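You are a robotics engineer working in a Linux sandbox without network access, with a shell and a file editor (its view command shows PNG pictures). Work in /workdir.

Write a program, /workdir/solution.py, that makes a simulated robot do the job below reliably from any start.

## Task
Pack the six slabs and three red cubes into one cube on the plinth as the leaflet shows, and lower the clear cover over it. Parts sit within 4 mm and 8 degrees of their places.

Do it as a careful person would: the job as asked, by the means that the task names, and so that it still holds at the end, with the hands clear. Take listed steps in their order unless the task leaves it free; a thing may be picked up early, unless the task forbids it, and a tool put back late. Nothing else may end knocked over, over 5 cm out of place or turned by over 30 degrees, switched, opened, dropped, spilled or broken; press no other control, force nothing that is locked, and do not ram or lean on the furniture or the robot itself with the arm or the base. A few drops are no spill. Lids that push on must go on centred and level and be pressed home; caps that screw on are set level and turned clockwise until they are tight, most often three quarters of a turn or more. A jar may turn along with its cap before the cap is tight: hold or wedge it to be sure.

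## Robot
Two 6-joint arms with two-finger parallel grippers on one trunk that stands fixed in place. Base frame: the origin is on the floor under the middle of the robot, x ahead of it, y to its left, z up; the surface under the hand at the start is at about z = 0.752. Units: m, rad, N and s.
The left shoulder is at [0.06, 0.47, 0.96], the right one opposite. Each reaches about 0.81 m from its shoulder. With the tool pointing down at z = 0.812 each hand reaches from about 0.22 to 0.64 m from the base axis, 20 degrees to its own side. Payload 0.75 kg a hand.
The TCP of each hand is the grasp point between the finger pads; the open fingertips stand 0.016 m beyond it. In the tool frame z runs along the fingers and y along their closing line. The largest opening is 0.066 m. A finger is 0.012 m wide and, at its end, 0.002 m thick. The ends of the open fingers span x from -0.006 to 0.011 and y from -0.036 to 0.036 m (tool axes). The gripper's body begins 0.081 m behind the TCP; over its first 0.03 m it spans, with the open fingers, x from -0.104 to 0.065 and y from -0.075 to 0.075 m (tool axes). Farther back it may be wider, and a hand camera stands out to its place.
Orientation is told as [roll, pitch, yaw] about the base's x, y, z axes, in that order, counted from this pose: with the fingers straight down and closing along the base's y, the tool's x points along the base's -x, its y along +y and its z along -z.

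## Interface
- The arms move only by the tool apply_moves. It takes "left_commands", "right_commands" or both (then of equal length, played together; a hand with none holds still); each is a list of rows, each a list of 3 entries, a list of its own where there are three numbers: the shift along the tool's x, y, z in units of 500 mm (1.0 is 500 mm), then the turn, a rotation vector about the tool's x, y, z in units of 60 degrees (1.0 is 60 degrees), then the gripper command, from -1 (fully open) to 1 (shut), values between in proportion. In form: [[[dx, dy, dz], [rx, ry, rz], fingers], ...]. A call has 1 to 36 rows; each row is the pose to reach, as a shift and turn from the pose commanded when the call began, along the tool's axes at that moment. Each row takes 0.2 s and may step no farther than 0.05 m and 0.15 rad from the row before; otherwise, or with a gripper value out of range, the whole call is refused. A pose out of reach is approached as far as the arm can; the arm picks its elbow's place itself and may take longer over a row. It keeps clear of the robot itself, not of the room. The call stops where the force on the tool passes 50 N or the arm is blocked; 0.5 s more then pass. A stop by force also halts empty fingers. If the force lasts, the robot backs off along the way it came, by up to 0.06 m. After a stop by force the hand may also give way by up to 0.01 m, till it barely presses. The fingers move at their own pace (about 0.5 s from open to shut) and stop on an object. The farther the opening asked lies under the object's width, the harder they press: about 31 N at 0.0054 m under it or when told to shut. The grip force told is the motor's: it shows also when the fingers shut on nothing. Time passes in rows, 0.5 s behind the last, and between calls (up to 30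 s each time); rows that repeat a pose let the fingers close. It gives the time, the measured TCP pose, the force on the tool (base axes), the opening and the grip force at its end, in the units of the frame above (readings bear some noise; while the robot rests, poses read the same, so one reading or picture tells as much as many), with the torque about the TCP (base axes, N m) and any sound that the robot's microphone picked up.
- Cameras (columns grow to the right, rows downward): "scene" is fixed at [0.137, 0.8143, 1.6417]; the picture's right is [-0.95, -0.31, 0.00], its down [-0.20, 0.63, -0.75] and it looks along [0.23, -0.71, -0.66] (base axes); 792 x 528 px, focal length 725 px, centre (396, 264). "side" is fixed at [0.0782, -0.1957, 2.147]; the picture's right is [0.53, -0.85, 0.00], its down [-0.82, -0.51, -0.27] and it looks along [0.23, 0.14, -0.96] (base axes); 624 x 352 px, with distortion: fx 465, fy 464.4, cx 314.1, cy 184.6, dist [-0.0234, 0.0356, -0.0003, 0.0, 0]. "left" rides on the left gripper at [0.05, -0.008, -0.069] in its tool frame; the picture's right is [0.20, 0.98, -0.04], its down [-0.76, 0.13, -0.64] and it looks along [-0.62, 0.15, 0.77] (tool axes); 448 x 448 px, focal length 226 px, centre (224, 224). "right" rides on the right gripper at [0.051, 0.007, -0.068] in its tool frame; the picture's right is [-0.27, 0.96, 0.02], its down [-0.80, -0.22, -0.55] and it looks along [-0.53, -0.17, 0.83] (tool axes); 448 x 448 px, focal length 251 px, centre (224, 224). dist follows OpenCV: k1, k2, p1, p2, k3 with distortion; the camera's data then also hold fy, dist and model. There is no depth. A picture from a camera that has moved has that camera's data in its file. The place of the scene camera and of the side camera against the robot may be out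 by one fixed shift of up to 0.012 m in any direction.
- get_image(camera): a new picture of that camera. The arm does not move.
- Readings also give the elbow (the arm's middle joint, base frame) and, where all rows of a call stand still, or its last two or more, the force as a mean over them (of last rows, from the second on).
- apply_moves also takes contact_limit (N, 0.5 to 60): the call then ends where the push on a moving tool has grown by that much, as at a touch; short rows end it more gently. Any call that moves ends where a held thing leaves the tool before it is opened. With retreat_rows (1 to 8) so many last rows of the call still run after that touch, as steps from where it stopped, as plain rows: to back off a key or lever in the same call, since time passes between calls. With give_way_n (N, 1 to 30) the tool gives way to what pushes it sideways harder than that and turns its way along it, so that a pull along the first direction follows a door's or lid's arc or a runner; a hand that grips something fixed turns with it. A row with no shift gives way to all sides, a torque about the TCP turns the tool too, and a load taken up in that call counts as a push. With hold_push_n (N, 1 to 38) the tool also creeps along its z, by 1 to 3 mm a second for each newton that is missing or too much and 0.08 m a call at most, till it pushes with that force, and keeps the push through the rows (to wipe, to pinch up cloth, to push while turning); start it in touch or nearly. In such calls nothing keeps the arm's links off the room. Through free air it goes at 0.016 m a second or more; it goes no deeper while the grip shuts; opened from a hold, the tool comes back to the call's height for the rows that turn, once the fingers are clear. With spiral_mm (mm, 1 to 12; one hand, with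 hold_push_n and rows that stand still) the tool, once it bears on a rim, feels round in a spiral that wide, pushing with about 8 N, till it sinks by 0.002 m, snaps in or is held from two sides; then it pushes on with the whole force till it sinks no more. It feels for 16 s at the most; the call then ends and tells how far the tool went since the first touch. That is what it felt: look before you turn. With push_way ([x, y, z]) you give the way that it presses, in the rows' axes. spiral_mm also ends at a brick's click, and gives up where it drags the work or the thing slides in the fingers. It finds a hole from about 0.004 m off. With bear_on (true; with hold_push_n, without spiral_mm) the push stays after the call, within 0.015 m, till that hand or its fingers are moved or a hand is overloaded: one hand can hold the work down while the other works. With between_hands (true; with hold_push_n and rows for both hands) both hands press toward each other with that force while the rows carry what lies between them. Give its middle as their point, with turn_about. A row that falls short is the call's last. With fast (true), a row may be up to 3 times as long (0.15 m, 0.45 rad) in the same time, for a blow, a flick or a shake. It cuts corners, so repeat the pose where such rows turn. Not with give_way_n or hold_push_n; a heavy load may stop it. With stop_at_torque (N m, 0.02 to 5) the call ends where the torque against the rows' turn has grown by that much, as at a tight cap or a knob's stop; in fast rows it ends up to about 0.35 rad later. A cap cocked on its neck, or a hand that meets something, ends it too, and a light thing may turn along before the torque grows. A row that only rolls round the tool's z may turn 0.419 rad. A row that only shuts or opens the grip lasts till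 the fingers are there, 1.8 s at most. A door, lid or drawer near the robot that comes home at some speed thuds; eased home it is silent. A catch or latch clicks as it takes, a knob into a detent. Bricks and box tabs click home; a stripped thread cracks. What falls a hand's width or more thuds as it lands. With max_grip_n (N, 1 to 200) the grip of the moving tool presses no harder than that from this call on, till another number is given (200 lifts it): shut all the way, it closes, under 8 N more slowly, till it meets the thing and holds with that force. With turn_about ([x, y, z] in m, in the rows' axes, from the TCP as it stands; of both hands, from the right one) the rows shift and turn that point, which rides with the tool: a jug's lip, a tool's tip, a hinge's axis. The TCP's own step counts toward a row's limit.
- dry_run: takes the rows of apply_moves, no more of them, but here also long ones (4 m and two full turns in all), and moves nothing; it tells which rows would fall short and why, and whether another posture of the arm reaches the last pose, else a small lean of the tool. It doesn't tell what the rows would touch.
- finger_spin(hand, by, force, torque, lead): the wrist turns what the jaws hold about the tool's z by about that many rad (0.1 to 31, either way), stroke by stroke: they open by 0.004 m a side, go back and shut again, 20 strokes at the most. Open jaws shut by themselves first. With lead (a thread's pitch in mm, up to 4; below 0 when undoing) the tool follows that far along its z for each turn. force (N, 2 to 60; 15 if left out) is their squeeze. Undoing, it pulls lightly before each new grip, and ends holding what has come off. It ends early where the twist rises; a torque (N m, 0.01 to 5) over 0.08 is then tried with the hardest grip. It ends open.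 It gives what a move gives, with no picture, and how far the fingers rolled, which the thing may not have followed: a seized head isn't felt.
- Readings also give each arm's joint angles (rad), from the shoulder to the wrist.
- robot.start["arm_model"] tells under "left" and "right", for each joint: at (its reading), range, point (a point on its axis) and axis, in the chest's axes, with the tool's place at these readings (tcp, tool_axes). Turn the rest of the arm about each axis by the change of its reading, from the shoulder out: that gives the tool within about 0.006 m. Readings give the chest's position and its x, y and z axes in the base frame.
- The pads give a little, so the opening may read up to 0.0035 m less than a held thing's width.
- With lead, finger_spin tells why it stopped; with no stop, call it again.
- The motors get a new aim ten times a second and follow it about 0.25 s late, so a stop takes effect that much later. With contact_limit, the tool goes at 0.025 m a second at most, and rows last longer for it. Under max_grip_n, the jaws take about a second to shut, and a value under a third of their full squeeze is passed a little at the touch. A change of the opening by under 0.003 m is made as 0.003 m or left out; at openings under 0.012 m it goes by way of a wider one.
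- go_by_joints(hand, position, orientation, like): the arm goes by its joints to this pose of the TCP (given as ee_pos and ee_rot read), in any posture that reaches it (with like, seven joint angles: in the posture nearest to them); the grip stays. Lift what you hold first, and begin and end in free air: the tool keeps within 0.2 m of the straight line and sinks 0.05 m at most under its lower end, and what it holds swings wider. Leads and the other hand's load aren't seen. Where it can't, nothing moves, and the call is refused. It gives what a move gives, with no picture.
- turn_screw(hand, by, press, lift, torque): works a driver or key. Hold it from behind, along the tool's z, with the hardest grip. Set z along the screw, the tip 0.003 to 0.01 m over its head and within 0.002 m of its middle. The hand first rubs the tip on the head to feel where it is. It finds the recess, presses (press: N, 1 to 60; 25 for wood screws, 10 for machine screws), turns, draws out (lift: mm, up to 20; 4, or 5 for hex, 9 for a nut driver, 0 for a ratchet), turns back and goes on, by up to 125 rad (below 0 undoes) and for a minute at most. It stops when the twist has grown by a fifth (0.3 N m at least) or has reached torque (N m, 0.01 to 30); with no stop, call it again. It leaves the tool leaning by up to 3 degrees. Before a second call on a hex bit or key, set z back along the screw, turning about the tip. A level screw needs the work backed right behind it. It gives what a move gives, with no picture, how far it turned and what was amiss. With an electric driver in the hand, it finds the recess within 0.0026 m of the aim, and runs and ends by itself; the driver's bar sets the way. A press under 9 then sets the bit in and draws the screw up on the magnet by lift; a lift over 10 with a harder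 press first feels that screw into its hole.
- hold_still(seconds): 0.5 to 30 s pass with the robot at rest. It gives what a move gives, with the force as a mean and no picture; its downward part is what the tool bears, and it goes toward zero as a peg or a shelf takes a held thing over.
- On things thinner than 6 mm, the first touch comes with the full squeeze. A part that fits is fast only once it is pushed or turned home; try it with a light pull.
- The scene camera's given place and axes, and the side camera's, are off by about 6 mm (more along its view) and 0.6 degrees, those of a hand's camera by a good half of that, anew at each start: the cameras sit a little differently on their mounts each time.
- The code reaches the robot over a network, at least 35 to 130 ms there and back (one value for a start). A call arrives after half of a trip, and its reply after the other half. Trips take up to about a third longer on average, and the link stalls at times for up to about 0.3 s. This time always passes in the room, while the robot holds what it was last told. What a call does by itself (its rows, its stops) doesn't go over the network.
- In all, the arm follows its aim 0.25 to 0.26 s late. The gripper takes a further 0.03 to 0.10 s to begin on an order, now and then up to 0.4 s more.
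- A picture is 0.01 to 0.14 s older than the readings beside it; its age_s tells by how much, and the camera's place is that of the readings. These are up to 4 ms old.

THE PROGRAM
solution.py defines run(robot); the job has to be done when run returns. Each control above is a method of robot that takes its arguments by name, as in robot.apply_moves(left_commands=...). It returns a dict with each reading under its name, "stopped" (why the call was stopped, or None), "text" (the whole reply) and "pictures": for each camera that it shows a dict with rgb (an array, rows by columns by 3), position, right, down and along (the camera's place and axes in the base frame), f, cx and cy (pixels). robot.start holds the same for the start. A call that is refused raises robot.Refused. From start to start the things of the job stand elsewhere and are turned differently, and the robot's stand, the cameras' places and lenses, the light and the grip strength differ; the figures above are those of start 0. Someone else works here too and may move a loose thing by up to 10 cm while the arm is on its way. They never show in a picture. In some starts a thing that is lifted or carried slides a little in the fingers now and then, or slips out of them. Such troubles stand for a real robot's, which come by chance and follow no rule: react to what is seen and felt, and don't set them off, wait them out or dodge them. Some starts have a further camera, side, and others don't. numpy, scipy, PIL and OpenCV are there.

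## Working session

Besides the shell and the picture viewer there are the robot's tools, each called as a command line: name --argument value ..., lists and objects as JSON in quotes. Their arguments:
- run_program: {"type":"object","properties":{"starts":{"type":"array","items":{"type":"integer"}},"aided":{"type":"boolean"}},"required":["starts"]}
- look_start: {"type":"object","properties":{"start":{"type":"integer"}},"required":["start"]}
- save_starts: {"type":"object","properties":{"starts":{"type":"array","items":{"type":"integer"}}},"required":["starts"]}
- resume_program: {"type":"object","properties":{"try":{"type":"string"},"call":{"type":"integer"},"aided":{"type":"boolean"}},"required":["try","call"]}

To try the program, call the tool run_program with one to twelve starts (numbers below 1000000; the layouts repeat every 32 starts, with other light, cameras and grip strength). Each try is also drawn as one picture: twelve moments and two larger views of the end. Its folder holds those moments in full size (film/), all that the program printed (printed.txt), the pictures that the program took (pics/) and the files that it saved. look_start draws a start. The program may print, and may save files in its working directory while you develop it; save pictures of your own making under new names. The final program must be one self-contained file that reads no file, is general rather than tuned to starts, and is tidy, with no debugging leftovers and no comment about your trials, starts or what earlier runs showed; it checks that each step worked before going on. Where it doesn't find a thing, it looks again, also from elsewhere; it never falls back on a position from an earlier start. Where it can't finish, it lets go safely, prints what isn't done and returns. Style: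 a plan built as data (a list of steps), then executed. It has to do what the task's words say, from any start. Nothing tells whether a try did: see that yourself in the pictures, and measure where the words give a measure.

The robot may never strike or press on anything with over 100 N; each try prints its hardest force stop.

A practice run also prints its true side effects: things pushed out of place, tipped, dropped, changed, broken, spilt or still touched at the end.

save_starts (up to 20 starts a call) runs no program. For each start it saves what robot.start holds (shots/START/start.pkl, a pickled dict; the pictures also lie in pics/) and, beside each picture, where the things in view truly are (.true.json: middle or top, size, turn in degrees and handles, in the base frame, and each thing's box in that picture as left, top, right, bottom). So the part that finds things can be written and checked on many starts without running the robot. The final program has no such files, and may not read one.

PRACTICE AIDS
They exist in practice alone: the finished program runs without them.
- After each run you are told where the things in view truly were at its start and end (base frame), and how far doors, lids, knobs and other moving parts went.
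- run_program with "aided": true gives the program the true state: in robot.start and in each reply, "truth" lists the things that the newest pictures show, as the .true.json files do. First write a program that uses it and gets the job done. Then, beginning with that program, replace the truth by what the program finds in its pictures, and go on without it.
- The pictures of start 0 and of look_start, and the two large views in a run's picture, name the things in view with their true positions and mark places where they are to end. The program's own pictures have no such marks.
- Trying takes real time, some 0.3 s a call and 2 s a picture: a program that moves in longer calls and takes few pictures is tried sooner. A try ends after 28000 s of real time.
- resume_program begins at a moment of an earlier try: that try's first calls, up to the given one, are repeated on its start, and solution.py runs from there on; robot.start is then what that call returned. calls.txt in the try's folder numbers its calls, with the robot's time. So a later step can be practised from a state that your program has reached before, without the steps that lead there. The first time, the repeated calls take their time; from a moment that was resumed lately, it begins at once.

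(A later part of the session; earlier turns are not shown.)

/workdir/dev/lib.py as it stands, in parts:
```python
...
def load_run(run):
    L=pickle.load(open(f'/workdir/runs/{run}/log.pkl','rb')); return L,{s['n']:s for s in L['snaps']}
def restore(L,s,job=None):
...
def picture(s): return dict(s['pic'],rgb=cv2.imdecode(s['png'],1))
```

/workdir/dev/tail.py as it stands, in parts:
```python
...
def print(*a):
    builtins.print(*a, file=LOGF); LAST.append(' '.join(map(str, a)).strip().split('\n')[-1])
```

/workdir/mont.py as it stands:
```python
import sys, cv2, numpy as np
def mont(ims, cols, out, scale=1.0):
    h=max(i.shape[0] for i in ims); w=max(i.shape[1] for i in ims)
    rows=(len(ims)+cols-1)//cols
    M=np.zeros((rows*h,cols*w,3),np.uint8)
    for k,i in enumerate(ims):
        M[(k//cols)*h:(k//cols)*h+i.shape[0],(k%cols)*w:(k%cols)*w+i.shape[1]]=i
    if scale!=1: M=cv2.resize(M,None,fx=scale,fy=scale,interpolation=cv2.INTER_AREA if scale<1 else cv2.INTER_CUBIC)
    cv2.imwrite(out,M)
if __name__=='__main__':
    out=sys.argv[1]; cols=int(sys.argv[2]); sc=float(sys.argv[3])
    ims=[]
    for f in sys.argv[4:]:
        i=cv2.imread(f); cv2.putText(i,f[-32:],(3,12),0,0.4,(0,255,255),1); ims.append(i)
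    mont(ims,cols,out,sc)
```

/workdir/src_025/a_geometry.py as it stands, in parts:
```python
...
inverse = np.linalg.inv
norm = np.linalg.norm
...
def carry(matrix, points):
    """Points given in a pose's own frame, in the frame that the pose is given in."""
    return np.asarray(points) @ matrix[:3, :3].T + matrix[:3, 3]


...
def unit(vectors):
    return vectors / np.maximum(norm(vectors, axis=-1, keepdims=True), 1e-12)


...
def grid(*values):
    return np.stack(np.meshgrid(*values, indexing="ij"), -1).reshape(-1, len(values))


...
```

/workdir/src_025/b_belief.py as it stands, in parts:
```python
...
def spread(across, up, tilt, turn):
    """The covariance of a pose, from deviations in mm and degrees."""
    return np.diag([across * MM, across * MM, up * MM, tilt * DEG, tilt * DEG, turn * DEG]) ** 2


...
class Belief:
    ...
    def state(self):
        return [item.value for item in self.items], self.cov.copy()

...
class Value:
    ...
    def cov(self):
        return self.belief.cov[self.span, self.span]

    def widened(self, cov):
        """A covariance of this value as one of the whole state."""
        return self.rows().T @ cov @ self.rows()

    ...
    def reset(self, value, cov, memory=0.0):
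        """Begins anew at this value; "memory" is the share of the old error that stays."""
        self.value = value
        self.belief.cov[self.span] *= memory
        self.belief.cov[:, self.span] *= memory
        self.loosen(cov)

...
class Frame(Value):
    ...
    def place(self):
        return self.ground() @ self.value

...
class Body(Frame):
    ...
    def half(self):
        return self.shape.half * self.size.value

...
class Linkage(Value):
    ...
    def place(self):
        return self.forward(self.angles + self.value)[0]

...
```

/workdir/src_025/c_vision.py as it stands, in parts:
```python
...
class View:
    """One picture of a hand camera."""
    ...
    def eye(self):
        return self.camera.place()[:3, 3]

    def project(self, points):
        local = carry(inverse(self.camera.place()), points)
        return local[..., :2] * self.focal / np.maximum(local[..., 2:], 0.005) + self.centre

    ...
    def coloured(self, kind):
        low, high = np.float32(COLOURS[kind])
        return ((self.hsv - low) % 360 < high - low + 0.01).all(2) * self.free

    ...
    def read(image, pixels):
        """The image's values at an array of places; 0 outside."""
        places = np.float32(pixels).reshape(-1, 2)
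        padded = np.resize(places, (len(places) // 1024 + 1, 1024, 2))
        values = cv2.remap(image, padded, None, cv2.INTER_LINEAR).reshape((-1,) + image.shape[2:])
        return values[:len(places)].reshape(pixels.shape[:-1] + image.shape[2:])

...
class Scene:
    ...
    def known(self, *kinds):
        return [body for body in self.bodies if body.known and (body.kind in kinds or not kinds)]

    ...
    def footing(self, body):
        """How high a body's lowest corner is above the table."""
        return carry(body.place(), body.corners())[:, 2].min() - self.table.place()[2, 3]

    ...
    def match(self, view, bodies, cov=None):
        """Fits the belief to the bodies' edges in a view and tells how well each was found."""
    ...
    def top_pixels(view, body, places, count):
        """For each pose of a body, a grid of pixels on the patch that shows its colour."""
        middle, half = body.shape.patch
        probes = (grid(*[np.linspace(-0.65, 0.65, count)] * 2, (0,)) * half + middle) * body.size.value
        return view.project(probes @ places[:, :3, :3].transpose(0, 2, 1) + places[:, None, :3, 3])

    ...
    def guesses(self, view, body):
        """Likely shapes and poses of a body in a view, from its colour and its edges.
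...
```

```bash
cd /workdir && tail -32 runs/028_start245/trace.txt | cut -c1-170; echo; head -42 runs/028_start243/trace.txt | cut -c1-200; grep -e Setback -e STEP runs/028_start243/trace.txt
```

```text
Setback in 'pack the red part at cell (0, 0, 0)': the part caught on something
STEP pack the red part at cell (0, 0, 0) call 168 k 0.963
Traceback (most recent call last):
  File "solution.py", line 1954, in run
    try: real_run(Spy(robot))
         ~~~~~~~~^^^^^^^^^^^^
  File "solution.py", line 1860, in run
    job.recover()
    ~~~~~~~~~~~^^
  File "solution.py", line 1824, in recover
    self.free_hand()
    ~~~~~~~~~~~~~~^^
  File "solution.py", line 1420, in free_hand
    self.set_down(min(self.free_seats(body, body.shape), key=price)[0])
    ~~~~~~~~~~~~~^^^^^^^^^^^^^^^^^^^^^^^^^^^^^^^^^^^^^^^^^^^^^^^^^^^^^^
  File "solution.py", line 1374, in set_down
    self.place(seat, self.table, [(0, 0, 14, 5), (0, 0, 0, 5)])
    ~~~~~~~~~~^^^^^^^^^^^^^^^^^^^^^^^^^^^^^^^^^^^^^^^^^^^^^^^^^
  File "solution.py", line 1352, in place
    if not self.sits_well(*(goal(way[0][:3] + rise * Z) for rise in (28, 12))) and work:
           ~~~~~~~~~~~~~~^^^^^^^^^^^^^^^^^^^^^^^^^^^^^^^^^^^^^^^^^^^^^^^^^^^^^
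  File "solution.py", line 1325, in sits_well
    self.look()
    ~~~~~~~~~^^
  File "solution.py", line 1133, in look
    self.arm.follow(camera_pose(picture) @ inverse(self.arm.bracket))
    ~~~~~~~~~~~~~~~^^^^^^^^^^^^^^^^^^^^^^^^^^^^^^^^^^^^^^^^^^^^^^^^^^
  File "solution.py", line 408, in follow
    travel = norm((angles - self.linkage.angles) * (5, 5, 4, 2, 2, 1.2))
                   ~~~~~~~^~~~~~~~~~~~~~~~~~~~~
TypeError: unsupported operand type(s) for -: 'NoneType' and 'float'


STEP find the things of the job call 0 k 1.000
  calibrate left [62.8 81.4 83.0 83.0 83.0 83.1 85.1 86.6 86.6 86.6 86.6 86.6 86.6 86.6 86.6 86.6 86.6 86.6 86.6 86.7 86.7 86.7 86.7 86.7 86.8] [2.3 3.2 2.6 0.7 -1.6 -1.3]
   #1 c20 l k4 F:blu10/99/7 | P1.0,0.12,8 | P1.0,0.11,8 | F:blu8/95/6 | P0.3,0.13,8 | F:gre10/96/8 | P1.0,0.25,9 | F:gre9/93/8 | F:red10/99/7 | P1.0,0.30,8 | F:red10/99/6 | F:red10/99/4 | P1.0,0.15,6 
   #2 c22 l k7 bl10/9 gr10/9 re10/9 re10/9 | F:blu9/94/8 | P1.0,0.22,8 | F:blu9/97/8 | P1.0,0.22,9 | F:gre10/99/8 | P1.0,0.21,11 | F:cre7/76/4 | F:red10/99/7 | P0.8,0.18,8 | F:red10/95/7 | P1.0,0.57,8
   #3 c25 l k7 re6/9 bo1/9 | F:cre9/79/7 | F:cre9/78/7 | F:red10/75/4 | F:red10/78/5
   #4 c27 l k7 bl2/8 bl5/9 gr10/9 re10/9 re7/9 bo4/9
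   #5 c29 l k7 bl6/9 bl4/9 gr10/9 re10/9 re10/9 bo6/9 | F:red10/75/5
   #6 c31 l k8 bl2/9 bl2/9 gr10/9 re10/9 re10/9 bo6/9 | F:pli7/86/7 | P0.6,1.52,0 | F:red10/84/6 | F:red10/83/6
  calibrate right [84.1 88.2 88.3 88.5 88.7 91.8 91.9 92.2 92.2 92.2 92.2 92.2 92.3 92.3 92.3 92.5 92.5 92.5 92.5 92.5 92.5 92.5 92.5 92.5 92.5] [0.5 2.0 -1.6 0.4 -1.0 -1.6]
   #7 c50 r k11 pl9/9 bo2/9 | F:cov8/94/14 | P1.0,0.21,6 | F:cre10/99/7 | P1.0,0.20,9 | P1.0,0.16,9
   #8 c52 r k11 bl10/9 bl9/9 gr8/9 gr10/9 pl9/9 co3/9 re7/9 bo3/9
   #9 c55 r k11 co9/9 cr8/9 cr2/9 | F:red10/78/6 | F:red10/77/6
   #10 c57 r k11 pl2/9 co9/8 cr10/9 cr7/9 | F:boa5/91/8 | P0.4,1.79,-0
   #11 c59 r k11 bl8/9 bl10/9 gr5/9 gr10/9 pl8/9 co7/9 cr10/9 bo3/9
   #12 c61 r k11 bl3/9 bl10/9 gr10/9 pl7/8 co4/7 cr3/9 re10/9 bo6/9
   #13 c64 r k11 co3/9 cr8/9 cr10/9 | F:boa5/92/7
   #14 c66 r k12 bl10/9 bl7/9 gr7/9 gr10/9 pl8/8 co4/8 cr10/9 cr10/9 re8/9 bo6/9 | F:boa5/99/8 | P0.5,2.30,-0
   #15 c69 r k12 bl10/9 bl6/9 gr7/9 pl5/8 re10/9 re10/9 bo3/9 bo1/9
   #16 c72 r k12 pl10/8 co9/7 cr3/9 bo1/9 bo3/9 | F:red10/76/5
   #17 c75 r k12 bl10/9 bl9/9 gr7/9 gr10/9 co2/8 cr3/9 re10/9 re10/9 bo6/9 bo1/9
   #18 c78 r k12 bl7/9 gr3/9 re4/9 bo3/9
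   #19 c81 r k12 gr10/9 pl8/9 co4/8 cr9/9 re5/9 bo4/9 bo3/9
   #20 c84 r k12 gr5/9 pl9/9 co9/8 cr10/9 cr8/9 bo2/9 bo6/9
   #21 c87 r k12 bl4/9 bl10/9 gr10/9 pl6/9 co3/8 re10/9 bo6/9 bo2/9
   #22 c90 r k12 bl6/9 gr10/9 pl3/7 re7/9 re9/9 bo5/9
   #23 c93 r k12 bl5/9 pl9/9 cr7/9 cr7/9 bo2/9 bo4/9
   #24 c97 r k12 bl3/9 pl6/9 cr1/8 re8/9 bo4/9 bo1/9
   #25 c101 r k12 pl7/9 co4/9 cr10/9 cr10/9 bo1/9 bo5/9
   #26 c104 r k12 bl10/9 bl3/9 gr7/9 pl8/9 co4/9 re10/9 re9/9 bo5/9 bo3/9
   #27 c107 r k12 pl10/9 co5/7 bo2/9 bo3/9 | AGAIN cover 0.57/0.75>0.84/8
   #28 c111 r k12 bl10/9 gr2/9 gr3/9 pl6/9 re10/9 bo3/9 bo0/9
   #29 c115 r k12 bl10/9 bl5/9 gr7/9 gr10/9 pl7/9 co0/8 re5/9 bo3/9 bo2/9
   #30 c118 r k12 bl10/9 bl7/9 gr8/9 gr10/9 pl3/9 re9/9 bo4/9
   #31 c122 r k12 gr7/9 pl9/9 co9/7 cr5/9 bo2/9 bo4/9
   #32 c126 r k12 bl4/9 bl5/9 gr5/9 gr7/9 pl6/9 bo3/9
   #33 c130 r k12 gr6/9 pl5/8 co7/9 cr7/9 bo1/9 bo3/9
   #34 c133 r k12 bl10/9 bl9/9 gr8/9 gr10/9 pl8/9 co3/8 re6/9 bo4/9 bo3/9
   #35 c137 r k12 gr2/9 pl8/9 co9/8 cr10/9 cr8/9 bo1/9 bo5/9
   #36 c141 r k12 bl5/9 gr10/9 pl6/9 re9/8 bo5/9
   #37 c144 r k12 gr8/9 pl10/9 co4/8 cr2/9 bo1/9 bo3/9
   #38 c147 r k12 pl8/9 cr1/9 bo2/9
   #39 c150 r k12 bl6/9 pl6/9 re8/9 re6/9 bo4/9 bo1/9
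STEP find the things of the job call 0 k 1.000
Setback in 'find the things of the job': a red thing is not to be found
STEP find the things of the job call 260 k 1.006
Setback in 'find the things of the job': a red thing is not to be found
STEP find the things of the job call 453 k 1.005
Setback in 'find the things of the job': a red thing is not to be found
```

```bash
cd /workdir && cat src/c_vision.py
```

```text
# ------------------------------------------------------------------------------------ vision

# For each contrast bit, the mix of the logarithms of red, green and blue that shows it.
MIXES = np.float32([(0.2, 0.2, 0.2), (-0.2, -0.2, -0.2), (1, -0.9, 0), (-0.6, 1.1, -0.4),
                    (-0.6, 0.1, 0.6), (0, 0.7, -0.6)])
HALF_SURE = 0.025
DIRECTIONS = 12
CREASE = 0.25
SIGHT = 0.35
SUNK = -8 * MM  # a fit that reaches so far into the table is wrong

# How a thing moves against the tool as the fingers shut on it, and as it slides between them.
GRASP = np.diag([0.5 * MM, 1 * MM, 0.5 * MM, 1.2 * DEG, 0.5 * DEG, 1.5 * DEG]) ** 2
SLIP = np.diag([0.7 * MM, 0.1 * MM, 0.7 * MM, 0.2 * DEG, 1.2 * DEG, 0.2 * DEG]) ** 2

# Limits of hue (degrees), saturation and brightness for the upper face of each kind of thing.
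COLOURS = {"red": ((-25, 0.25, 0.38), (30, 1, 1)), "green": ((62, 0.12, 0.3), (165, 1, 1)),
           "blue": ((185, 0.15, 0.36), (240, 1, 1)), "cream": ((0, 0, 0.55), (105, 0.56, 1)),
           "plinth": ((-3, 0.27, 0.25), (48, 0.8, 1)), "cover": ((-3, 0.24, 0.38), (48, 0.9, 1)),
           "board": ((230, 0.04, 0.12), (372, 0.38, 0.8))}
BROWNER = 9  # by so many degrees of hue a wooden cube differs from a red one, at least

# What a new find must reach: the share of its edges in sight, the share of those that the picture
# bears out, the number of such edges, and the share of its upper face that has its colour.
PROOF = {"board": (0.5, 0.8, 8, 0.45), "plinth": (0.75, 0.8, 6, 0.6), "cover": (0.7, 0.8, 6, 0.8),
         "block": (0.8, 0.87, 4, 0.8)}

Samples = namedtuple("Samples", "points normals contrast weight owner edge")
Match = namedtuple("Match", "share found edges")
UNSEEN = Match(0, 0, 0)


def pooled(matches):
    shares, found, edges = np.transpose(matches)
    return Match(shares.max(), np.average(found, weights=shares + 1e-9), edges.sum())


def edge_sight(form, size, eyes):
    """For eyes in a shape's frame and each edge: how surely it shows, its normal, its bevel's shift.

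    The normal stands on the plane through the eye and the edge, toward the edge's first face. An
    outline shows surely; a crease between two faces shows only if they are lit differently.
    """
    edges = form.edges
    along = unit(edges.end - edges.start)
    rays = (edges.start + edges.end) / 2 * size - eyes[..., None, :]
    normals = unit(np.cross(along, rays))
    first, second = (normals * edges.wing).sum(-1), (normals * edges.other).sum(-1)
    outline = first * second > 0
    crease = ((rays * (edges.wing + edges.other)).sum(-1) > 0) & (along[:, 2] == 0)
    shows = np.maximum(outline, CREASE * crease) * (abs(second) * edges.depth > 0.018 * norm(rays, axis=-1))
    outer = np.where((abs(first) < abs(second))[..., None], edges.wing, edges.other)
    offsets = np.where(outline[..., None], outer, (edges.wing + edges.other) / 2)
    return shows, normals * np.sign(first)[..., None], offsets * edges.bevel[:, None]


class View:
    """One picture of a hand camera."""

    def __init__(self, picture, hand):
        self.hand, self.camera = hand, hand.camera
        self.focal, self.centre = picture["f"], np.array([picture["cx"], picture["cy"]]) - 0.5
        self.colours = cv2.GaussianBlur(np.float32(picture["rgb"]), (0, 0), 0.7)
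        self.logs = np.log(self.colours + 20)
        self.hsv = cv2.cvtColor(cv2.GaussianBlur(self.colours / 255, (0, 0), 1), cv2.COLOR_RGB2HSV)
        slopes = np.array([[cv2.Sobel(self.logs @ mix, -1, *order) / 8 for order in ((1, 0), (0, 1))]
                           for mix in MIXES])
        steepness = norm(slopes, axis=1, keepdims=True)
        self.slopes = slopes * steepness / (steepness ** 2 + HALF_SURE ** 2)
        self.maps = {}
        fingers = [carry(hand.tool.place(), finger_points(hand.opening, side, (0, 0.065)))
                   for side in (-1, 1)]
        self.free = 1 - self.paint(fingers, 5)

    def eye(self):
        return self.camera.place()[:3, 3]

    def project(self, points):
        local = carry(inverse(self.camera.place()), points)
        return local[..., :2] * self.focal / np.maximum(local[..., 2:], 0.005) + self.centre

    def land(self, pixels, height):
        """Where the rays through pixels meet a level plane; flat and long rays are left out."""
        rays = np.c_[pixels - self.centre, np.full(len(pixels), self.focal)]
        rays = unit(rays) @ self.camera.place()[:3, :3].T
        drop = self.eye()[2] - height
        rays = rays[-rays[:, 2] > max(0.55, drop / SIGHT)]
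        return self.eye() - rays * drop / rays[:, 2:]

    def paint(self, hulls, margin):
        """A mask of the convex hulls of these sets of points."""
        mask = np.zeros(self.logs.shape[:2], np.float32)
        for points in hulls:
            cv2.fillConvexPoly(mask, cv2.convexHull(np.int32(self.project(points).round())), 1)
        return cv2.dilate(mask, np.ones((2 * margin + 1,) * 2))

    def coloured(self, kind):
        low, high = np.float32(COLOURS[kind])
        return ((self.hsv - low) % 360 < high - low + 0.01).all(2) * self.free

    @staticmethod
    def read(image, pixels):
        """The image's values at an array of places; 0 outside."""
        places = np.float32(pixels).reshape(-1, 2)
        padded = np.resize(places, (len(places) // 1024 + 1, 1024, 2))
        values = cv2.remap(image, padded, None, cv2.INTER_LINEAR).reshape((-1,) + image.shape[2:])
        return values[:len(places)].reshape(pixels.shape[:-1] + image.shape[2:])

    def edge_map(self, contrast, direction, blur):
        """How much each pixel's neighbourhood looks like an edge of this kind."""
        if (contrast, direction) not in self.maps:
            angle = np.float32(2 * np.pi * direction / DIRECTIONS)
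            rise = np.max([slope[0] * np.cos(angle) + slope[1] * np.sin(angle)
                           for slope, bit in zip(self.slopes, CONTRAST_BITS) if contrast & bit], 0)
            rise = np.square(np.square(np.maximum(rise, 0))) * (1 if contrast == DARK else self.free)
            self.maps[contrast, direction] = np.uint8(255 * rise)
        if (contrast, direction, blur) not in self.maps:
            self.maps[contrast, direction, blur] = cv2.GaussianBlur(self.maps[contrast, direction], (0, 0), blur)
        return self.maps[contrast, direction, blur]

    def likeness(self, points, normals, contrast, blur):
        """For each edge, how well the picture agrees with it at each of its points."""
        across = normals @ self.camera.place()[:3, :2]
        turns = np.arctan2(across[:, 1], across[:, 0]) / (2 * np.pi)
        keys = contrast * DIRECTIONS + np.int32(np.round(turns * DIRECTIONS)) % DIRECTIONS
        pixels, scores = self.project(points), np.zeros(points.shape[:2])
        for key in np.unique(keys):
            scores[keys == key] = self.read(self.edge_map(*divmod(key, DIRECTIONS), blur), pixels[keys == key])
        return scores

    def measure(self, samples, reach):
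        """For each sample: how many pixels off its edge lies, how sure that is, pixels per metre."""
        camera = self.camera.place()
        across = samples.normals @ camera[:3, :2]
        gain = self.focal / norm(across, axis=1) / carry(inverse(camera), samples.points)[:, 2]
        across = unit(across)[:, None]
        steps = np.arange(-reach - 1, reach + 1.1, 0.5)
        line = self.project(samples.points)[:, None] + across * steps[:, None]
        along = across[..., ::-1] * (1, -1)
        profile = np.mean([self.read(self.colours, line + along * k) for k in (-1.5, 0, 1.5)], 0)
        rise = np.log((profile[:, 3:-1] + 20) / (profile[:, 1:-3] + 20))
        rise = np.maximum(rise @ MIXES.T * (samples.contrast[:, None, None] & CONTRAST_BITS > 0), 0).max(2)
        steep = norm(profile[:, 2:] - profile[:, :-2], axis=2)
        before, peak, after = steep[:, :-2], steep[:, 1:-1], steep[:, 2:]
        rise = rise * ((peak >= before) & (peak > after) & (peak > 2))
        places = steps[2:-2] + 0.25 * (after - before) / np.maximum(2 * peak - before - after, 1e-3)
        best = np.arange(len(rise)), (rise * np.exp(-(steps[2:-2] / reach) ** 2)).argmax(1)
        sure = rise[best] ** 4 / (rise[best] ** 4 + HALF_SURE ** 4)
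        return np.clip(places[best], -reach, reach), sure, gain


class Scene:
    """The things of the job, as the hand cameras have seen them."""

    def __init__(self, belief):
        self.belief, self.random = belief, np.random.default_rng(0)
        self.sought = None
        self.table = Frame(belief, None, pose(TABLE_GUESS * Z), spread(0, 8, 0, 0))
        self.size = Value(belief, np.ones(3), np.full((3, 3), 0.04 ** 2))
        board_size = Value(belief, np.ones(3), np.diag([0.05, 0.05, 0]) ** 2)
        self.bodies = [Body(kind, self.table, FORMS[kind][0], board_size if kind == "board" else self.size)
                       for kind, count in KIT.items() for _ in range(count)]
        self.plinth, self.cover = (body for body in self.bodies if body.kind in ("plinth", "cover"))

    def known(self, *kinds):
        return [body for body in self.bodies if body.known and (body.kind in kinds or not kinds)]

    def riders(self, carrier):
        return [body for body in self.known() if body.parent is carrier]

    def footing(self, body):
        """How high a body's lowest corner is above the table."""
        return carry(body.place(), body.corners())[:, 2].min() - self.table.place()[2, 3]

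    def sample(self, view, bodies):
        """Points on the edges of these bodies that nothing hides, and each body's share in sight."""
        eye, parts = view.eye(), []
        for owner, body in enumerate(bodies):
            place, size, edges = body.place(), body.size.value, body.shape.edges
            shows, normals, offsets = edge_sight(body.shape, size, carry(inverse(place), eye))
            starts, ends = (carry(place, points * size + offsets) for points in edges[:2])
            lengths = norm(unit(starts - eye) - unit(ends - eye), axis=1) * view.focal
            counts = np.minimum(np.int32(lengths / 4), 30) * (shows > 0)
            edge = np.repeat(np.arange(len(counts)), counts)
            part = (np.arange(len(edge)) - (np.cumsum(counts) - counts)[edge] + 1) / (counts[edge] + 1)
            weight = shows[edge] if body.parent is view.hand.tool and body.kind in HUES else np.ones(len(edge))
            parts.append(Samples(starts[edge] + (ends - starts)[edge] * part[:, None],
                                 normals[edge] @ place[:3, :3].T, edges.contrast[edge] | DARK * (weight < 1),
                                 weight, np.full(len(edge), owner), 100 * owner + edge))
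        points, _, contrast, _, owner, _ = columns = list(map(np.concatenate, zip(*parts)))
        pixels = view.project(points)
        shown = (abs(pixels - view.centre) < view.centre - 6).all(1)
        shown &= (contrast == DARK) | (view.read(view.free, pixels) > 0.99) & ~self.hidden(eye, points, bodies, owner)
        total = np.maximum(np.bincount(owner, minlength=len(bodies)), 1)
        return (Samples(*(column[shown] for column in columns)),
                np.bincount(owner[shown], minlength=len(bodies)) / total)

    def hidden(self, eye, points, bodies, owner):
        """Which of the points lie behind their own body's main solid, or behind or just past another body."""
        hidden, lengths = np.zeros(len(points), bool), norm(points - eye, axis=1)
        for index, body in enumerate(bodies + [other for other in self.known() if other not in bodies]):
            inward, own = inverse(body.place()), owner == index
            origin, rays = carry(inward, eye), (points - eye) @ inward[:3, :3].T + 1e-12
            growth, last = np.where(own, -0.8, 1)[:, None] * MM, 1 - np.where(own, 1.5, 7) * MM / lengths
            for rank, (middle, half) in enumerate(body.shape.solids * body.size.value):
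                near, far = ((middle - origin + sign * np.sign(rays) * (half + growth)) / rays for sign in (-1, 1))
                hidden |= (near.max(1) < np.minimum(far.min(1), last)) & (far.min(1) > 0) & (~own | (rank == 0))
        return hidden

    def leverage(self, view, bodies, samples):
        """How each sample moves against the camera with each entry of the filter's state."""
        slopes, camera = np.zeros(samples.points.shape + (len(self.belief.cov),)), view.camera.motion()
        for owner, body in enumerate(bodies):
            own, place, motion = samples.owner == owner, body.place(), body.motion() - camera
            points = samples.points[own]
            growth = place[:3, :3] * (carry(inverse(place), points) / body.size.value)[:, None]
            slopes[own] = (motion[:3] + np.cross(points[:, None], np.eye(3)) @ motion[3:]
                           + growth @ body.size.rows())
        return slopes

    def align(self, view, bodies, cov):
        """Moves the belief, within a covariance, to where the bodies' edges suit the picture best.

        Random trials are drawn along the directions that show most, then narrowed to the best.
        """
        change, (variances, axes) = np.zeros(len(cov)), np.linalg.eigh(cov)
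        basis = axes * np.sqrt(np.maximum(variances, 0))
        for _ in range(9):
            samples = self.sample(view, bodies)[0]
            samples = Samples(*(column[::len(column) // 300 + 1] for column in samples))
            if len(samples.points) < 10:
                break
            slopes = self.leverage(view, bodies, samples)
            gain = view.focal / norm(samples.points - view.eye(), axis=1) / np.sqrt(len(slopes))
            _, sizes, modes = np.linalg.svd(np.einsum("n,ni,nij->nj", gain, samples.normals, slopes) @ basis, False)
            if norm(sizes) < 0.8:
                break
            basis = basis @ modes[:9].T
            trials = self.random.standard_normal((9, 700))
            points = samples.points[:, None] + (slopes @ basis @ trials).transpose(0, 2, 1)
            blur = 6 if norm(sizes) > 7 else 3 if norm(sizes) > 2.5 else 1.2
            scores = samples.weight @ view.likeness(points, samples.normals, samples.contrast, blur)
            best = trials[:, np.argsort(-scores)[:25]]
            self.belief.correct(basis @ best.mean(1))
            change += basis @ best.mean(1)
            basis = basis @ np.linalg.cholesky(np.cov(best) + 0.1 * np.eye(9))
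        return change

    def match(self, view, bodies, cov=None):
        """Fits the belief to the bodies' edges in a view and tells how well each was found."""
        before = self.belief.state()
        change = self.align(view, bodies, before[1] if cov is None else cov)
        for reach in (5, 4, 3, 2.5, 2.5):
            samples, shares = self.sample(view, bodies)
            if len(samples.points) < 8:
                self.belief.restore(before)
                return [UNSEEN] * len(bodies)
            misses, sure, gain = view.measure(samples, reach)
            rows = np.einsum("n,ni,nij->nj", gain, samples.normals, self.leverage(view, bodies, samples))
            left, variances = misses, 0.4 + 0.1 * np.bincount(samples.edge)[samples.edge]
            for _ in range(3):
                weights = sure / (1 + (2.5 * left / reach) ** 2) ** 2 / variances
                target, after = self.belief.solve(rows, misses + rows @ change, weights)
                left = misses - rows @ (target - change)
            self.belief.correct(target - change)
            change = target
        self.belief.cov = after
        hits, matches = sure * (abs(left) < 1.5), [UNSEEN] * len(bodies)
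        for owner, share in enumerate(shares):
            own = samples.owner == owner
            if own.sum() >= 8:
                edges = sum(hits[samples.edge == edge].mean() > 0.5 for edge in set(samples.edge[own]))
                matches[owner] = Match(share, np.average(hits[own], weights=samples.weight[own]), edges)
        return matches

    @staticmethod
    def top_pixels(view, body, places, count):
        """For each pose of a body, a grid of pixels on the patch that shows its colour."""
        middle, half = body.shape.patch
        probes = (grid(*[np.linspace(-0.65, 0.65, count)] * 2, (0,)) * half + middle) * body.size.value
        return view.project(probes @ places[:, :3, :3].transpose(0, 2, 1) + places[:, None, :3, 3])

    def plausible(self, view, body):
        """Whether a body's upper face has its colour, and a block's is plain and borne by something."""
        pixels, = self.top_pixels(view, body, body.place()[None], 9)
        trace("plausible", body, view.read(view.coloured(body.kind), pixels).mean(), np.ptp(view.read(view.logs, pixels), axis=0).max(), self.footing(body))
        return (view.read(view.coloured(body.kind), pixels).mean() >= PROOF.get(body.kind, PROOF["block"])[3]
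                and (body.kind not in HUES or np.ptp(view.read(view.logs, pixels), axis=0).max() < 0.42)
                and (SUNK < self.footing(body) < 24 * MM or self.over_plinth(body.place()[:2, 3]))
                and (body.kind != "red" or self.hue(view, body) < self.reddest(view.hand) + BROWNER))

    def hue(self, view, body):
        pixels, = self.top_pixels(view, body, body.place()[None], 5)
        return np.median((view.read(view.hsv, pixels.round())[:, 0] + 180) % 360 - 180)

    def reddest(self, hand):
        """The least hue that one of the red cubes has for this hand's camera."""
        return min((np.median(body.hues[hand]) for body in self.known("red") if hand in body.hues), default=np.inf)

    def weed_out(self, view, seen):
        """Forgets a body that seems sunk, and a cube that is browner than the red ones in all views.

        In single views, glare makes a red cube look brown, too.
        """
        cubes = [body for body, match in seen.items()
                 if body.kind == "red" and body.parent is self.table and match.share > 0.9]
        for body in cubes:
            body.hues.setdefault(view.hand, []).append(self.hue(view, body))
        for body in cubes:
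            body.known = any(min(hues) < self.reddest(hand) + BROWNER for hand, hues in body.hues.items())
        for body in seen:
            body.known = body.known and self.footing(body) > SUNK
            trace("weed", body)

    def over_plinth(self, spots):
        return self.plinth.known & (norm(spots - self.plinth.place()[:2, 3], axis=-1) < 0.08)

    def guesses(self, view, body):
        """Likely shapes and poses of a body in a view, from its colour and its edges.

        A body that is sought may lie on another face, or higher up on the plinth.
        """
        taken = view.paint([carry(other.place(), other.corners()) for other in self.known()
                            if other.kind == body.kind or other.kind in HUES], 0)
        mask = cv2.erode(view.coloured(body.kind) * (1 - taken), np.ones((5, 5)))
        pixels, size, found = np.argwhere(mask[::2, ::2])[:, ::-1] * 2.0, body.size.value, []
        levels = [0] if body.kind in FLAT else np.array([9, 23, 45, 68]) * MM
        stances = list(itertools.product(FORMS[body.kind], levels))
        for body.shape, level in stances if body.kind == self.sought else stances[:1]:
            middle = self.table.place()[2, 3] + level + body.half()[2]
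            spots = view.land(pixels, middle + body.shape.patch[0][2] * size[2])[:, :2]
            within = ((spots > WORK_AREA[0]) & (spots < WORK_AREA[1])).all(1)
            spots = spots[within & (self.over_plinth(spots) | (level == levels[0]))]
            if len(spots):
                found += self.best_poses(view, body, spots, middle)
        found = [guess[1:] for guess in sorted(found, key=lambda guess: -guess[0]) if guess[0] > 0]
        return found[:14 if body.kind == self.sought else 6]

    def best_poses(self, view, body, spots, height):
        """The few level poses near these spots that suit a view best: score, shape and pose."""
        form, size = body.shape, body.size.value
        step = 2.5 * MM + form.half.max() / 30
        span = (360 if form.patch[0][0] else 90 if form.half[0] == form.half[1] else 180) * DEG
        spots = np.unique(np.round(spots / step), axis=0) * step
        yaws = heading_of(body.place()[:3, 0]) + np.arange(-span / 2, span / 2, 1.2 * step / form.half.max())
        places = np.tile([pose(height * Z, rotation(yaw * Z)) for yaw in yaws], (len(spots), 1, 1))
        places[:, :2, 3] = np.repeat(spots, len(yaws), 0) - places[:, :2, :3] @ (form.patch[0] * size)
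        fills = view.read(view.coloured(body.kind), self.top_pixels(view, body, places, 4)).mean(1)
        keep = np.argsort(-fills)[:8000]
        places, fills, turns = places[keep], fills[keep], yaws[keep % len(yaws)]
        middles, back = places[:, :3, 3], places[:, :3, :3].transpose(0, 2, 1)
        shows, normals, _ = edge_sight(form, size, (back @ (view.eye() - middles)[..., None])[..., 0])
        index, edge = np.nonzero(shows)
        points = np.linspace(form.edges.start, form.edges.end, 9, axis=1)[:, 1::2] * size
        likeness = view.likeness(points[edge] @ back[index] + middles[index, None], (normals @ back)[index, edge],
                                 form.edges.contrast[edge], 6 if body.kind == "board" else 3)
        scores = np.bincount(index, likeness.sum(1)) * fills
        for _ in range(5):
            best = scores.argmax()
            yield scores[best], form, places[best]
            near = norm(middles - middles[best], axis=1) < 0.5 * form.half.max()
            scores[near & (np.cos((turns - turns[best]) * 2 * np.pi / span) > 0.5)] = 0

    def find(self, view, body):
        """Looks for a body whose place is not known. Of a mere glimpse, the place is kept as a hint."""
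        body.attach(self.table)
        body.freedom, flat = body.full_freedom, body.kind in FLAT
        before, hint, results = self.belief.state(), body.value, []
        anywhere = spread(100, 0.6, 0.1, 60) if flat else spread(100, 6, 6, 60)
        near = spread(5, 0.1, 0.1, 3) if flat else spread(2, 3, 6, 6)
        for body.shape, place in self.guesses(view, body):
            body.reset(inverse(self.table.place()) @ place, anywhere)
            match, = self.match(view, [body], body.widened(near) + body.size.widened(body.size.cov()))
            trace("find", view, body, match)
            if np.all(np.array(match) >= PROOF.get(body.kind, PROOF["block"])[:3]):
                if self.plausible(view, body):
                    results.append((match, body.shape, self.belief.state()))
            elif match.found > 0.95 and match.share > 0.4:
                hint = pose(body.value[:3, 3], hint[:3, :3])
            self.belief.restore(before)
        if not results:
            body.value = hint
            return None
        match, body.shape, state = max(results, key=lambda result: result[0].found + 0.3 * result[0].share)
        self.belief.restore(state)
        body.known, body.seen_from, body.missed, body.hues = True, [], 0, {}
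        return match

    def track(self, view):
        """Follows the known bodies that are not held, looks for the others, and returns those seen."""
        standing = [body for body in self.known() if body.parent is not view.hand.tool]
        for body in standing:
            body.loosen(body.wander(0.1))
        before, seen = self.belief.state(), dict.fromkeys(standing)
        while seen:
            matches = self.match(view, list(seen))
            trace("track", view, seen, matches)
            seen = {body: match for body, match in zip(seen, matches) if match.found > 0.55}
            if len(seen) == sum(match.share > 0 for match in matches):
                break
            self.belief.restore(before)
        for body in sorted(standing, key=lambda body: -body.half()[0]):
            if match := self.regain(view, body, seen):
                seen[body] = match
        for kind in KIT:
            for body in self.bodies:
                if body.kind == kind and not body.known:
                    if not (match := self.find(view, body)):
                        break
                    seen[body] = match
        for body, match in seen.items():
            if match.share > 0.4 and match.found > 0.72:
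                body.missed = 0
                if all(norm(eye - view.eye()) > 0.025 for eye in body.seen_from):
                    body.seen_from.append(view.eye())
        self.weed_out(view, seen)
        return seen

    def regain(self, view, body, seen):
        """Looks round about for a body, with all that it bears, if too little of it was found."""
        sight, group = view.eye() - body.place()[:3, 3], [body] + self.riders(body)
        if body.parent is self.plinth and (self.riders(view.hand.tool) or not self.plinth.known or self.plinth.missed
                                           or self.cover.parent is self.plinth and body is not self.cover):
            return None
        shares = self.sample(view, group)[1]
        first = pooled([seen.get(other, UNSEEN)._replace(share=share) for other, share in zip(group, shares)])
        if first.found > 0.75 or first.share < 0.3 or norm(sight) > SIGHT or unit(sight)[2] < 0.55:
            return None
        before, results = self.belief.state(), []
        for amount in [3, 7] + [25] * 4 * (len(group) > 1 and not first.found):
            body.loosen(body.wander(amount))
            match = pooled(self.match(view, group))
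            if match.found > max(0.72, first.found + 0.08) and match.edges >= 3 + 6 * (amount > 7):
                results.append((match.found - 0.012 * min(amount, 10), match, self.belief.state()))
            self.belief.restore(before)
        if not results:
            body.missed += not first.found and first.share > 0.6
            trace("again", view, body, first, first.found)
            return None
        _, match, state = max(results, key=lambda result: result[0])
        trace("again", view, body, match, first.found)
        self.belief.restore(state)
        return match

    def fit_held(self, views, body):
        """Fits a held body to views with different backgrounds; tells how much of it was found.

        It is taken to have slid or turned in the fingers only if that suits the views much better.
        """
        before, gripped, results = self.belief.state(), body.value, []
        slips = (0, 0), (0, 2.5), (3, 2), (5, 1), (7, 1.5), (10, 1.5), (13, 1.5)
        for (slide, amount), order in itertools.product(slips, itertools.permutations(views)):
            body.correct(np.r_[-slide * MM * body.ground()[2, :3], 0, 0, 0])
            body.loosen(amount ** 2 * SLIP)
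            found = np.mean([self.match(view, [body])[0].found for view in order[-1:] + order][1:])
            doubt = 0.07 * bool(amount) + 0.02 * norm(twist(gripped, body.value)[[0, 4]] / (MM, DEG))
            results.append((found - doubt, found, self.belief.state()))
            self.belief.restore(before)
        _, found, state = max(results, key=lambda result: result[0])
        self.belief.restore(state)
        trace("hold", body.kind, "%.2f>%.2f" % (results[0][1], found), twist(gripped, body.value) / np.repeat([MM, DEG], 3))
        return found

    def clearance(self, points, ignore=()):
        """How far points are from the nearest known body; the least over the last axis."""
        least = box_distance(points - ROBOT_PLATE[0], ROBOT_PLATE[1])
        for body in self.known():
            if body not in ignore:
                local = carry(inverse(body.place()), points)
                for middle, half in body.shape.solids * body.size.value:
                    least = np.minimum(least, box_distance(local - middle, half))
                if body.kind == "cover":
                    least = np.minimum(least, box_distance(local, body.half()))
        return least.min(-1)
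```

```bash
cd /workdir && grep -n 'F:red' runs/028_start243/trace.txt | sed 's/ k[0-9]* [^|]*|/ /' | cut -c1-200 | head -30; cat dev/raw.py; cd dev && OPENBLAS_NUM_THREADS=1 python3 raw.py 028_start243 0,0,448,448 1.5 1 2 3 8
```

```text
3:   #1 c20 l  P1.0,0.12,8 | P1.0,0.11,8 | F:blu8/95/6 | P0.3,0.13,8 | F:gre10/96/8 | P1.0,0.25,9 | F:gre9/93/8 | F:red10/99/7 | P1.0,0.30,8 | F:red10/99/6 | F:red10/99/4 | P1.0,0.15,6 | P1.0,0.16,7 |
4:   #2 c22 l  F:blu9/94/8 | P1.0,0.22,8 | F:blu9/97/8 | P1.0,0.22,9 | F:gre10/99/8 | P1.0,0.21,11 | F:cre7/76/4 | F:red10/99/7 | P0.8,0.18,8 | F:red10/95/7 | P1.0,0.57,8 | F:boa7/90/8 | P0.7,1.92,0
5:   #3 c25 l  F:cre9/79/7 | F:cre9/78/7 | F:red10/75/4 | F:red10/78/5
7:   #5 c29 l  F:red10/75/5
8:   #6 c31 l  F:pli7/86/7 | P0.6,1.52,0 | F:red10/84/6 | F:red10/83/6
12:   #9 c55 r  F:red10/78/6 | F:red10/77/6
19:   #16 c72 r  F:red10/76/5
44:   #41 c157 l  F:red10/87/6 | P1.0,0.75,5 | P1.0,0.77,5 | F:red10/81/6
45:   #42 c160 l  F:red10/76/5
48:   #45 c169 l  F:red9/77/6 | F:red9/78/6 | F:red8/99/7 | P0.9,0.15,10 | F:red10/81/6
49:   #46 c172 l  F:red10/81/6
50:   #47 c175 l  F:red7/82/5
51:   #48 c178 l  F:red7/75/6 | F:red7/77/7
53:   #50 c185 r  F:red10/76/5
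57:   #54 c198 l  F:red5/85/3 | F:red5/86/4 | F:red5/86/3 | F:red5/87/4
58:   #55 c201 l  F:red7/77/4
60:   #57 c207 l  F:red6/80/4
69:   #66 c236 r  F:red7/85/6 | F:red7/81/5 | F:red7/87/6 | F:red7/82/5
75:   #72 c254 r  F:red7/78/5
106:   #101 c350 l  F:red10/90/7 | P1.0,0.89,4 | F:red10/84/6
107:   #102 c353 l  F:red10/77/6 | F:red10/77/4
110:   #105 c362 l  F:red10/81/6 | F:red8/99/7 | P1.0,0.12,10
111:   #106 c365 l  F:red10/84/6 | F:red10/83/6
113:   #108 c371 l  F:red7/80/4
115:   #110 c378 r  F:red10/75/5
119:   #114 c391 l  F:red5/75/3 | F:red6/76/3
122:   #117 c400 l  F:red6/80/4 | F:red6/84/5
123:   #118 c404 r  F:red10/75/6
131:   #126 c429 r  F:red7/86/5 | F:red7/85/5 | F:red7/90/6 | F:red8/78/5
168:   #161 c544 l  F:red10/77/4 | F:red10/81/6
# raw.py RUN x0,y0,x1,y1 zoom n... -> tmp/b.png
import sys,pickle,cv2
sys.path.insert(0,'/workdir'); from mont import mont
S={s['n']:s for s in pickle.load(open(f'/workdir/runs/{sys.argv[1]}/log.pkl','rb'))['snaps']}
x0,y0,x1,y1=map(int,sys.argv[2].split(',')); z=float(sys.argv[3]); ims=[]
for n in map(int,sys.argv[4:]):
    im=cv2.resize(cv2.imdecode(S[n]['png'],1)[y0:y1,x0:x1,::-1],None,fx=z,fy=z,interpolation=cv2.INTER_CUBIC); cv2.putText(im,str(n),(3,16),0,.6,(0,255,255),1); ims.append(im)
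mont(ims,min(len(ims),max(1,int(1900//ims[0].shape[1]))),'/workdir/tmp/b.png')
```

View /workdir/tmp/b.png

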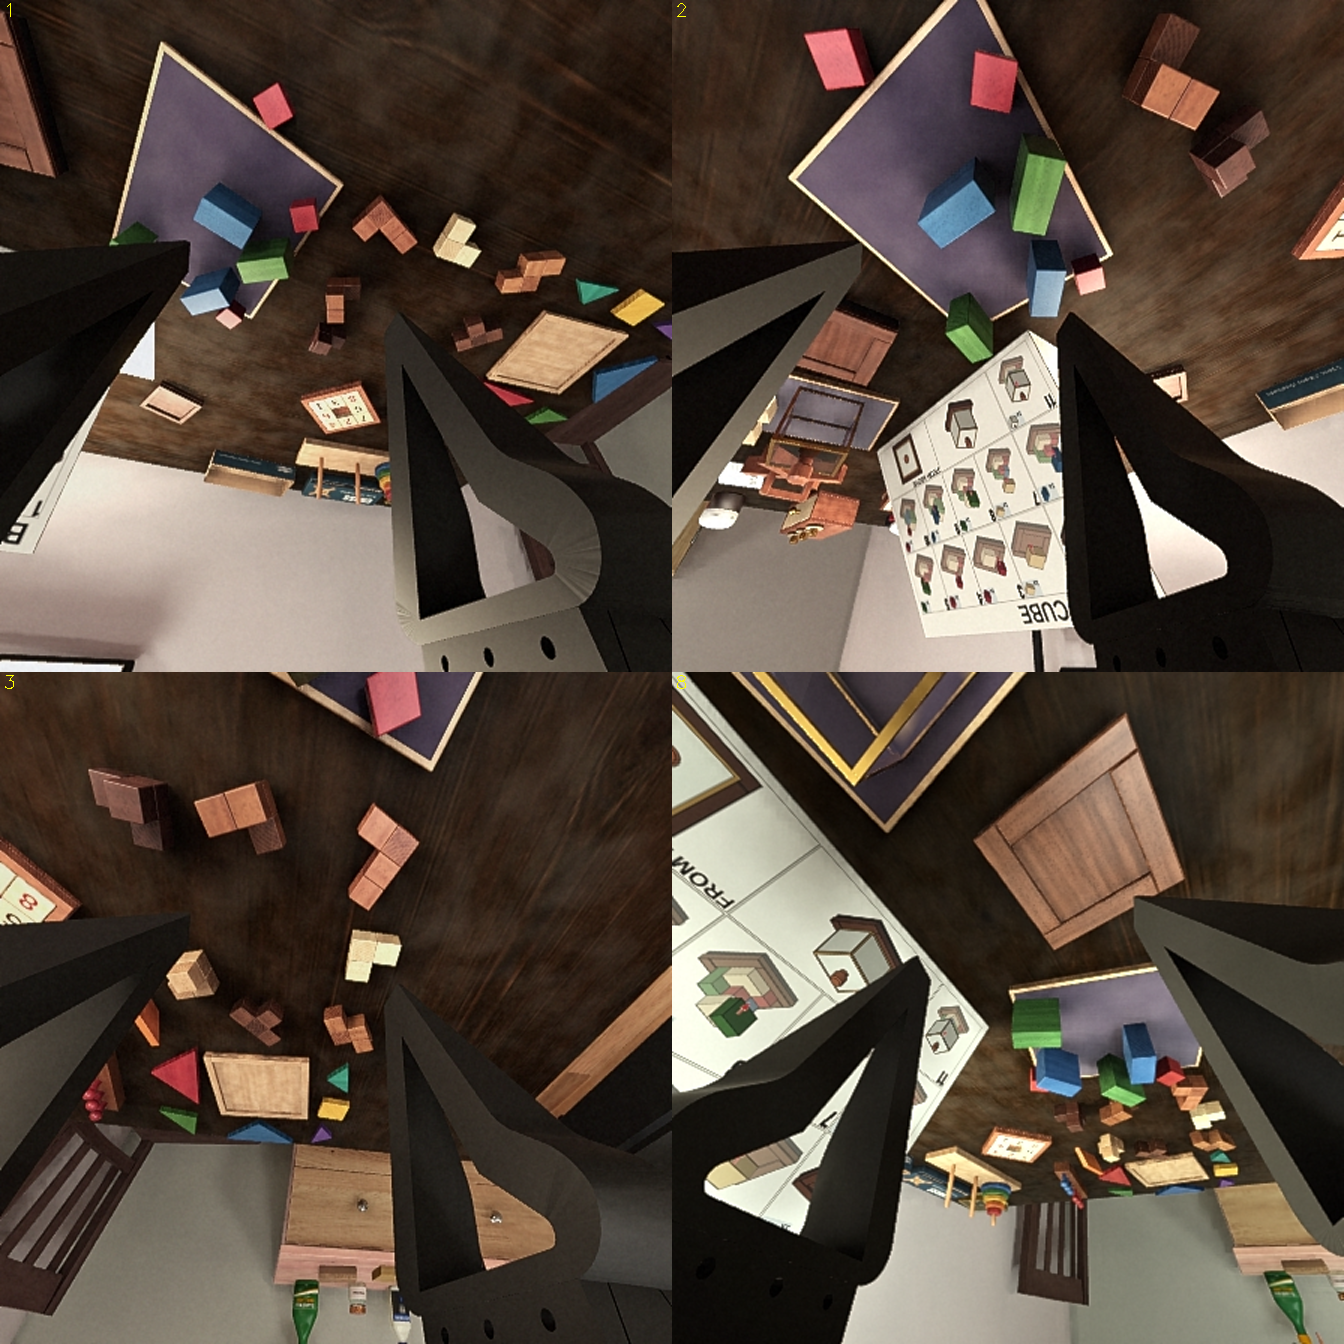

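```bash
cd /workdir/dev && cat > t_red2.py <<'EOF'
from lib import *
def faces(view, body):
    out=[]; P=body.place(); h=body.half()
    for n in (Z,X,-X,Y,-Y):
        c=carry(P,n*h); cosv=unit(view.eye()-c)@(P[:3,:3]@n)
        if cosv<0.3: continue
        pts=carry(P,(grid(*[(-.5,0,.5)]*3)*(1-abs(n))+n)*h)
        v=view.read(view.hsv,view.project(pts).round()); v[:,0]=(v[:,0]+180)%360-180
        out.append(np.median(v,0))
    return out
for run in sys.argv[1:]:
    L,S=load_run(run); j=None
    for n in list(range(1,21))+([41,45,101,105,126] if '243' in run else []):
        j=restore(L,S[n+1],j); j2=S[n]
        for a,(ang,o) in zip(j.arms,j2['arms']): a.linkage.angles=ang; a.opening=o
        j.arm=[a for a in j.arms if a.side==j2['arm']][0]; sc=j.scene; v=View(picture(j2),j.arm)
        reds=[b for b in sc.bodies if b.kind=='red']
        for b in reds: b.known=False
        if sc.known(): sc.match(v,sc.known())
        jj=restore(L,S[22]); true=[b.place()[:3,3] for b in jj.scene.known('red')]+([np.array([.649,.124,.767])] if '243' in run else [])
        b=reds[0]; sc.sought=None; before=sc.belief.state(); done=[]
        for b.shape,place in sc.guesses(v,b):
            b.reset(inverse(sc.table.place())@place,spread(100,6,6,60))
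            m,=sc.match(v,[b],b.widened(spread(2,3,6,6))+b.size.widened(b.size.cov()))
            p=b.place()[:3,3]
            if m.share>.8 and m.found>.80 and all(norm(p-q)>.01 for q in done):
                done.append(p); px,=sc.top_pixels(v,b,b.place()[None],9)
                print('T' if min(norm(p-t) for t in true)<.02 else 'F',run[4:],n,j.arm.side[0],'f%.2f col%.1f ptp%.2f foot%.0f'%(m.found,v.read(v.coloured('red'),px).mean(),np.ptp(v.read(v.logs,px),axis=0).max(),sc.footing(b)*1e3),' '.join('(%.0f %.2f %.2f)'%tuple(f) for f in faces(v,b)),flush=True)
            sc.belief.restore(before)
EOF
export OPENBLAS_NUM_THREADS=1; (python3 t_red2.py 028_start243 028_start239 028_start240 028_start241 028_start242 028_start244 > ../tmp/r1.txt 2>&1 &  python3 t_red2.py 028_start245 028_start258 028_start260 028_start262 028_start266 028_start268 > ../tmp/r2.txt 2>&1; wait); cat ../tmp/r1.txt ../tmp/r2.txt > ../tmp/r.txt; grep -c ^T ../tmp/r.txt; grep ^F ../tmp/r.txt; grep '^T start243' ../tmp/r.txt
```

```text
172
F start243 1 l f1.00 col1.0 ptp0.16 foot7 (-3 0.54 0.83)
F start243 41 l f0.87 col1.0 ptp0.73 foot5 (20 0.55 0.79) (20 0.54 0.81)
F start239 1 l f0.89 col1.0 ptp0.12 foot4 (29 0.50 0.66) (27 0.59 0.33) (26 0.63 0.25)
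F start240 7 r f0.82 col1.0 ptp0.23 foot6 (18 0.49 0.57) (17 0.59 0.25)
F start240 15 r f0.87 col1.0 ptp0.66 foot16 (-1 0.56 0.81) (-1 0.69 0.33)
F start245 11 r f0.83 col1.0 ptp0.31 foot7 (26 0.67 0.79) (23 0.77 0.37)
F start266 4 l f0.83 col1.0 ptp0.29 foot1 (27 0.72 0.69) (19 0.82 0.10)
F start266 12 r f0.86 col1.0 ptp0.70 foot7 (16 0.96 0.45) (-15 0.20 0.55)
F start268 3 l f0.84 col1.0 ptp1.06 foot4 (22 0.47 0.96)
F start268 4 l f0.83 col1.0 ptp0.13 foot4 (24 0.52 0.84) (22 0.78 0.27)
F start268 10 r f0.83 col1.0 ptp0.24 foot9 (21 0.67 0.67) (19 0.79 0.33)
T start243 1 l f1.00 col1.0 ptp0.30 foot9 (-3 0.66 0.67)
T start243 2 l f0.95 col1.0 ptp0.10 foot2 (-3 0.46 0.91)
T start243 2 l f1.00 col1.0 ptp0.46 foot8 (-4 0.61 0.77)
T start243 4 l f1.00 col1.0 ptp0.23 foot8 (1 0.49 0.95) (-7 0.69 0.43) (-3 0.72 0.19)
T start243 5 l f0.94 col1.0 ptp0.17 foot7 (-3 0.66 0.75)
T start243 5 l f1.00 col1.0 ptp0.20 foot10 (-2 0.61 0.81) (-6 0.77 0.35)
T start243 6 l f1.00 col1.0 ptp0.17 foot6 (-3 0.66 0.78) (-6 0.82 0.22)
T start243 6 l f1.00 col1.0 ptp0.20 foot11 (-3 0.64 0.80) (-6 0.75 0.38)
T start243 12 r f1.00 col1.0 ptp0.18 foot5 (5 0.63 0.89) (2 0.78 0.26)
T start243 15 r f1.00 col1.0 ptp0.17 foot6 (5 0.63 0.82) (2 0.80 0.22)
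T start243 17 r f1.00 col1.0 ptp0.16 foot7 (5 0.63 0.88) (2 0.79 0.27)
T start243 41 l f1.00 col1.0 ptp0.20 foot8 (-3 0.63 0.71) (-6 0.76 0.32)
T start243 41 l f1.00 col1.0 ptp0.18 foot3 (-2 0.55 0.90)
T start243 45 l f1.00 col1.0 ptp0.27 foot10 (-3 0.56 0.82)
T start243 45 l f1.00 col0.9 ptp0.15 foot10 (13 0.28 0.97) (-9 0.82 0.12)
T start243 101 l f1.00 col1.0 ptp0.20 foot9 (-3 0.63 0.66) (-6 0.77 0.31)
T start243 101 l f0.95 col1.0 ptp0.20 foot4 (-3 0.55 0.85)
T start243 105 l f0.95 col1.0 ptp0.26 foot11 (-3 0.56 0.77)
T start243 105 l f1.00 col1.0 ptp0.12 foot10 (13 0.28 0.91) (-9 0.83 0.10)
```

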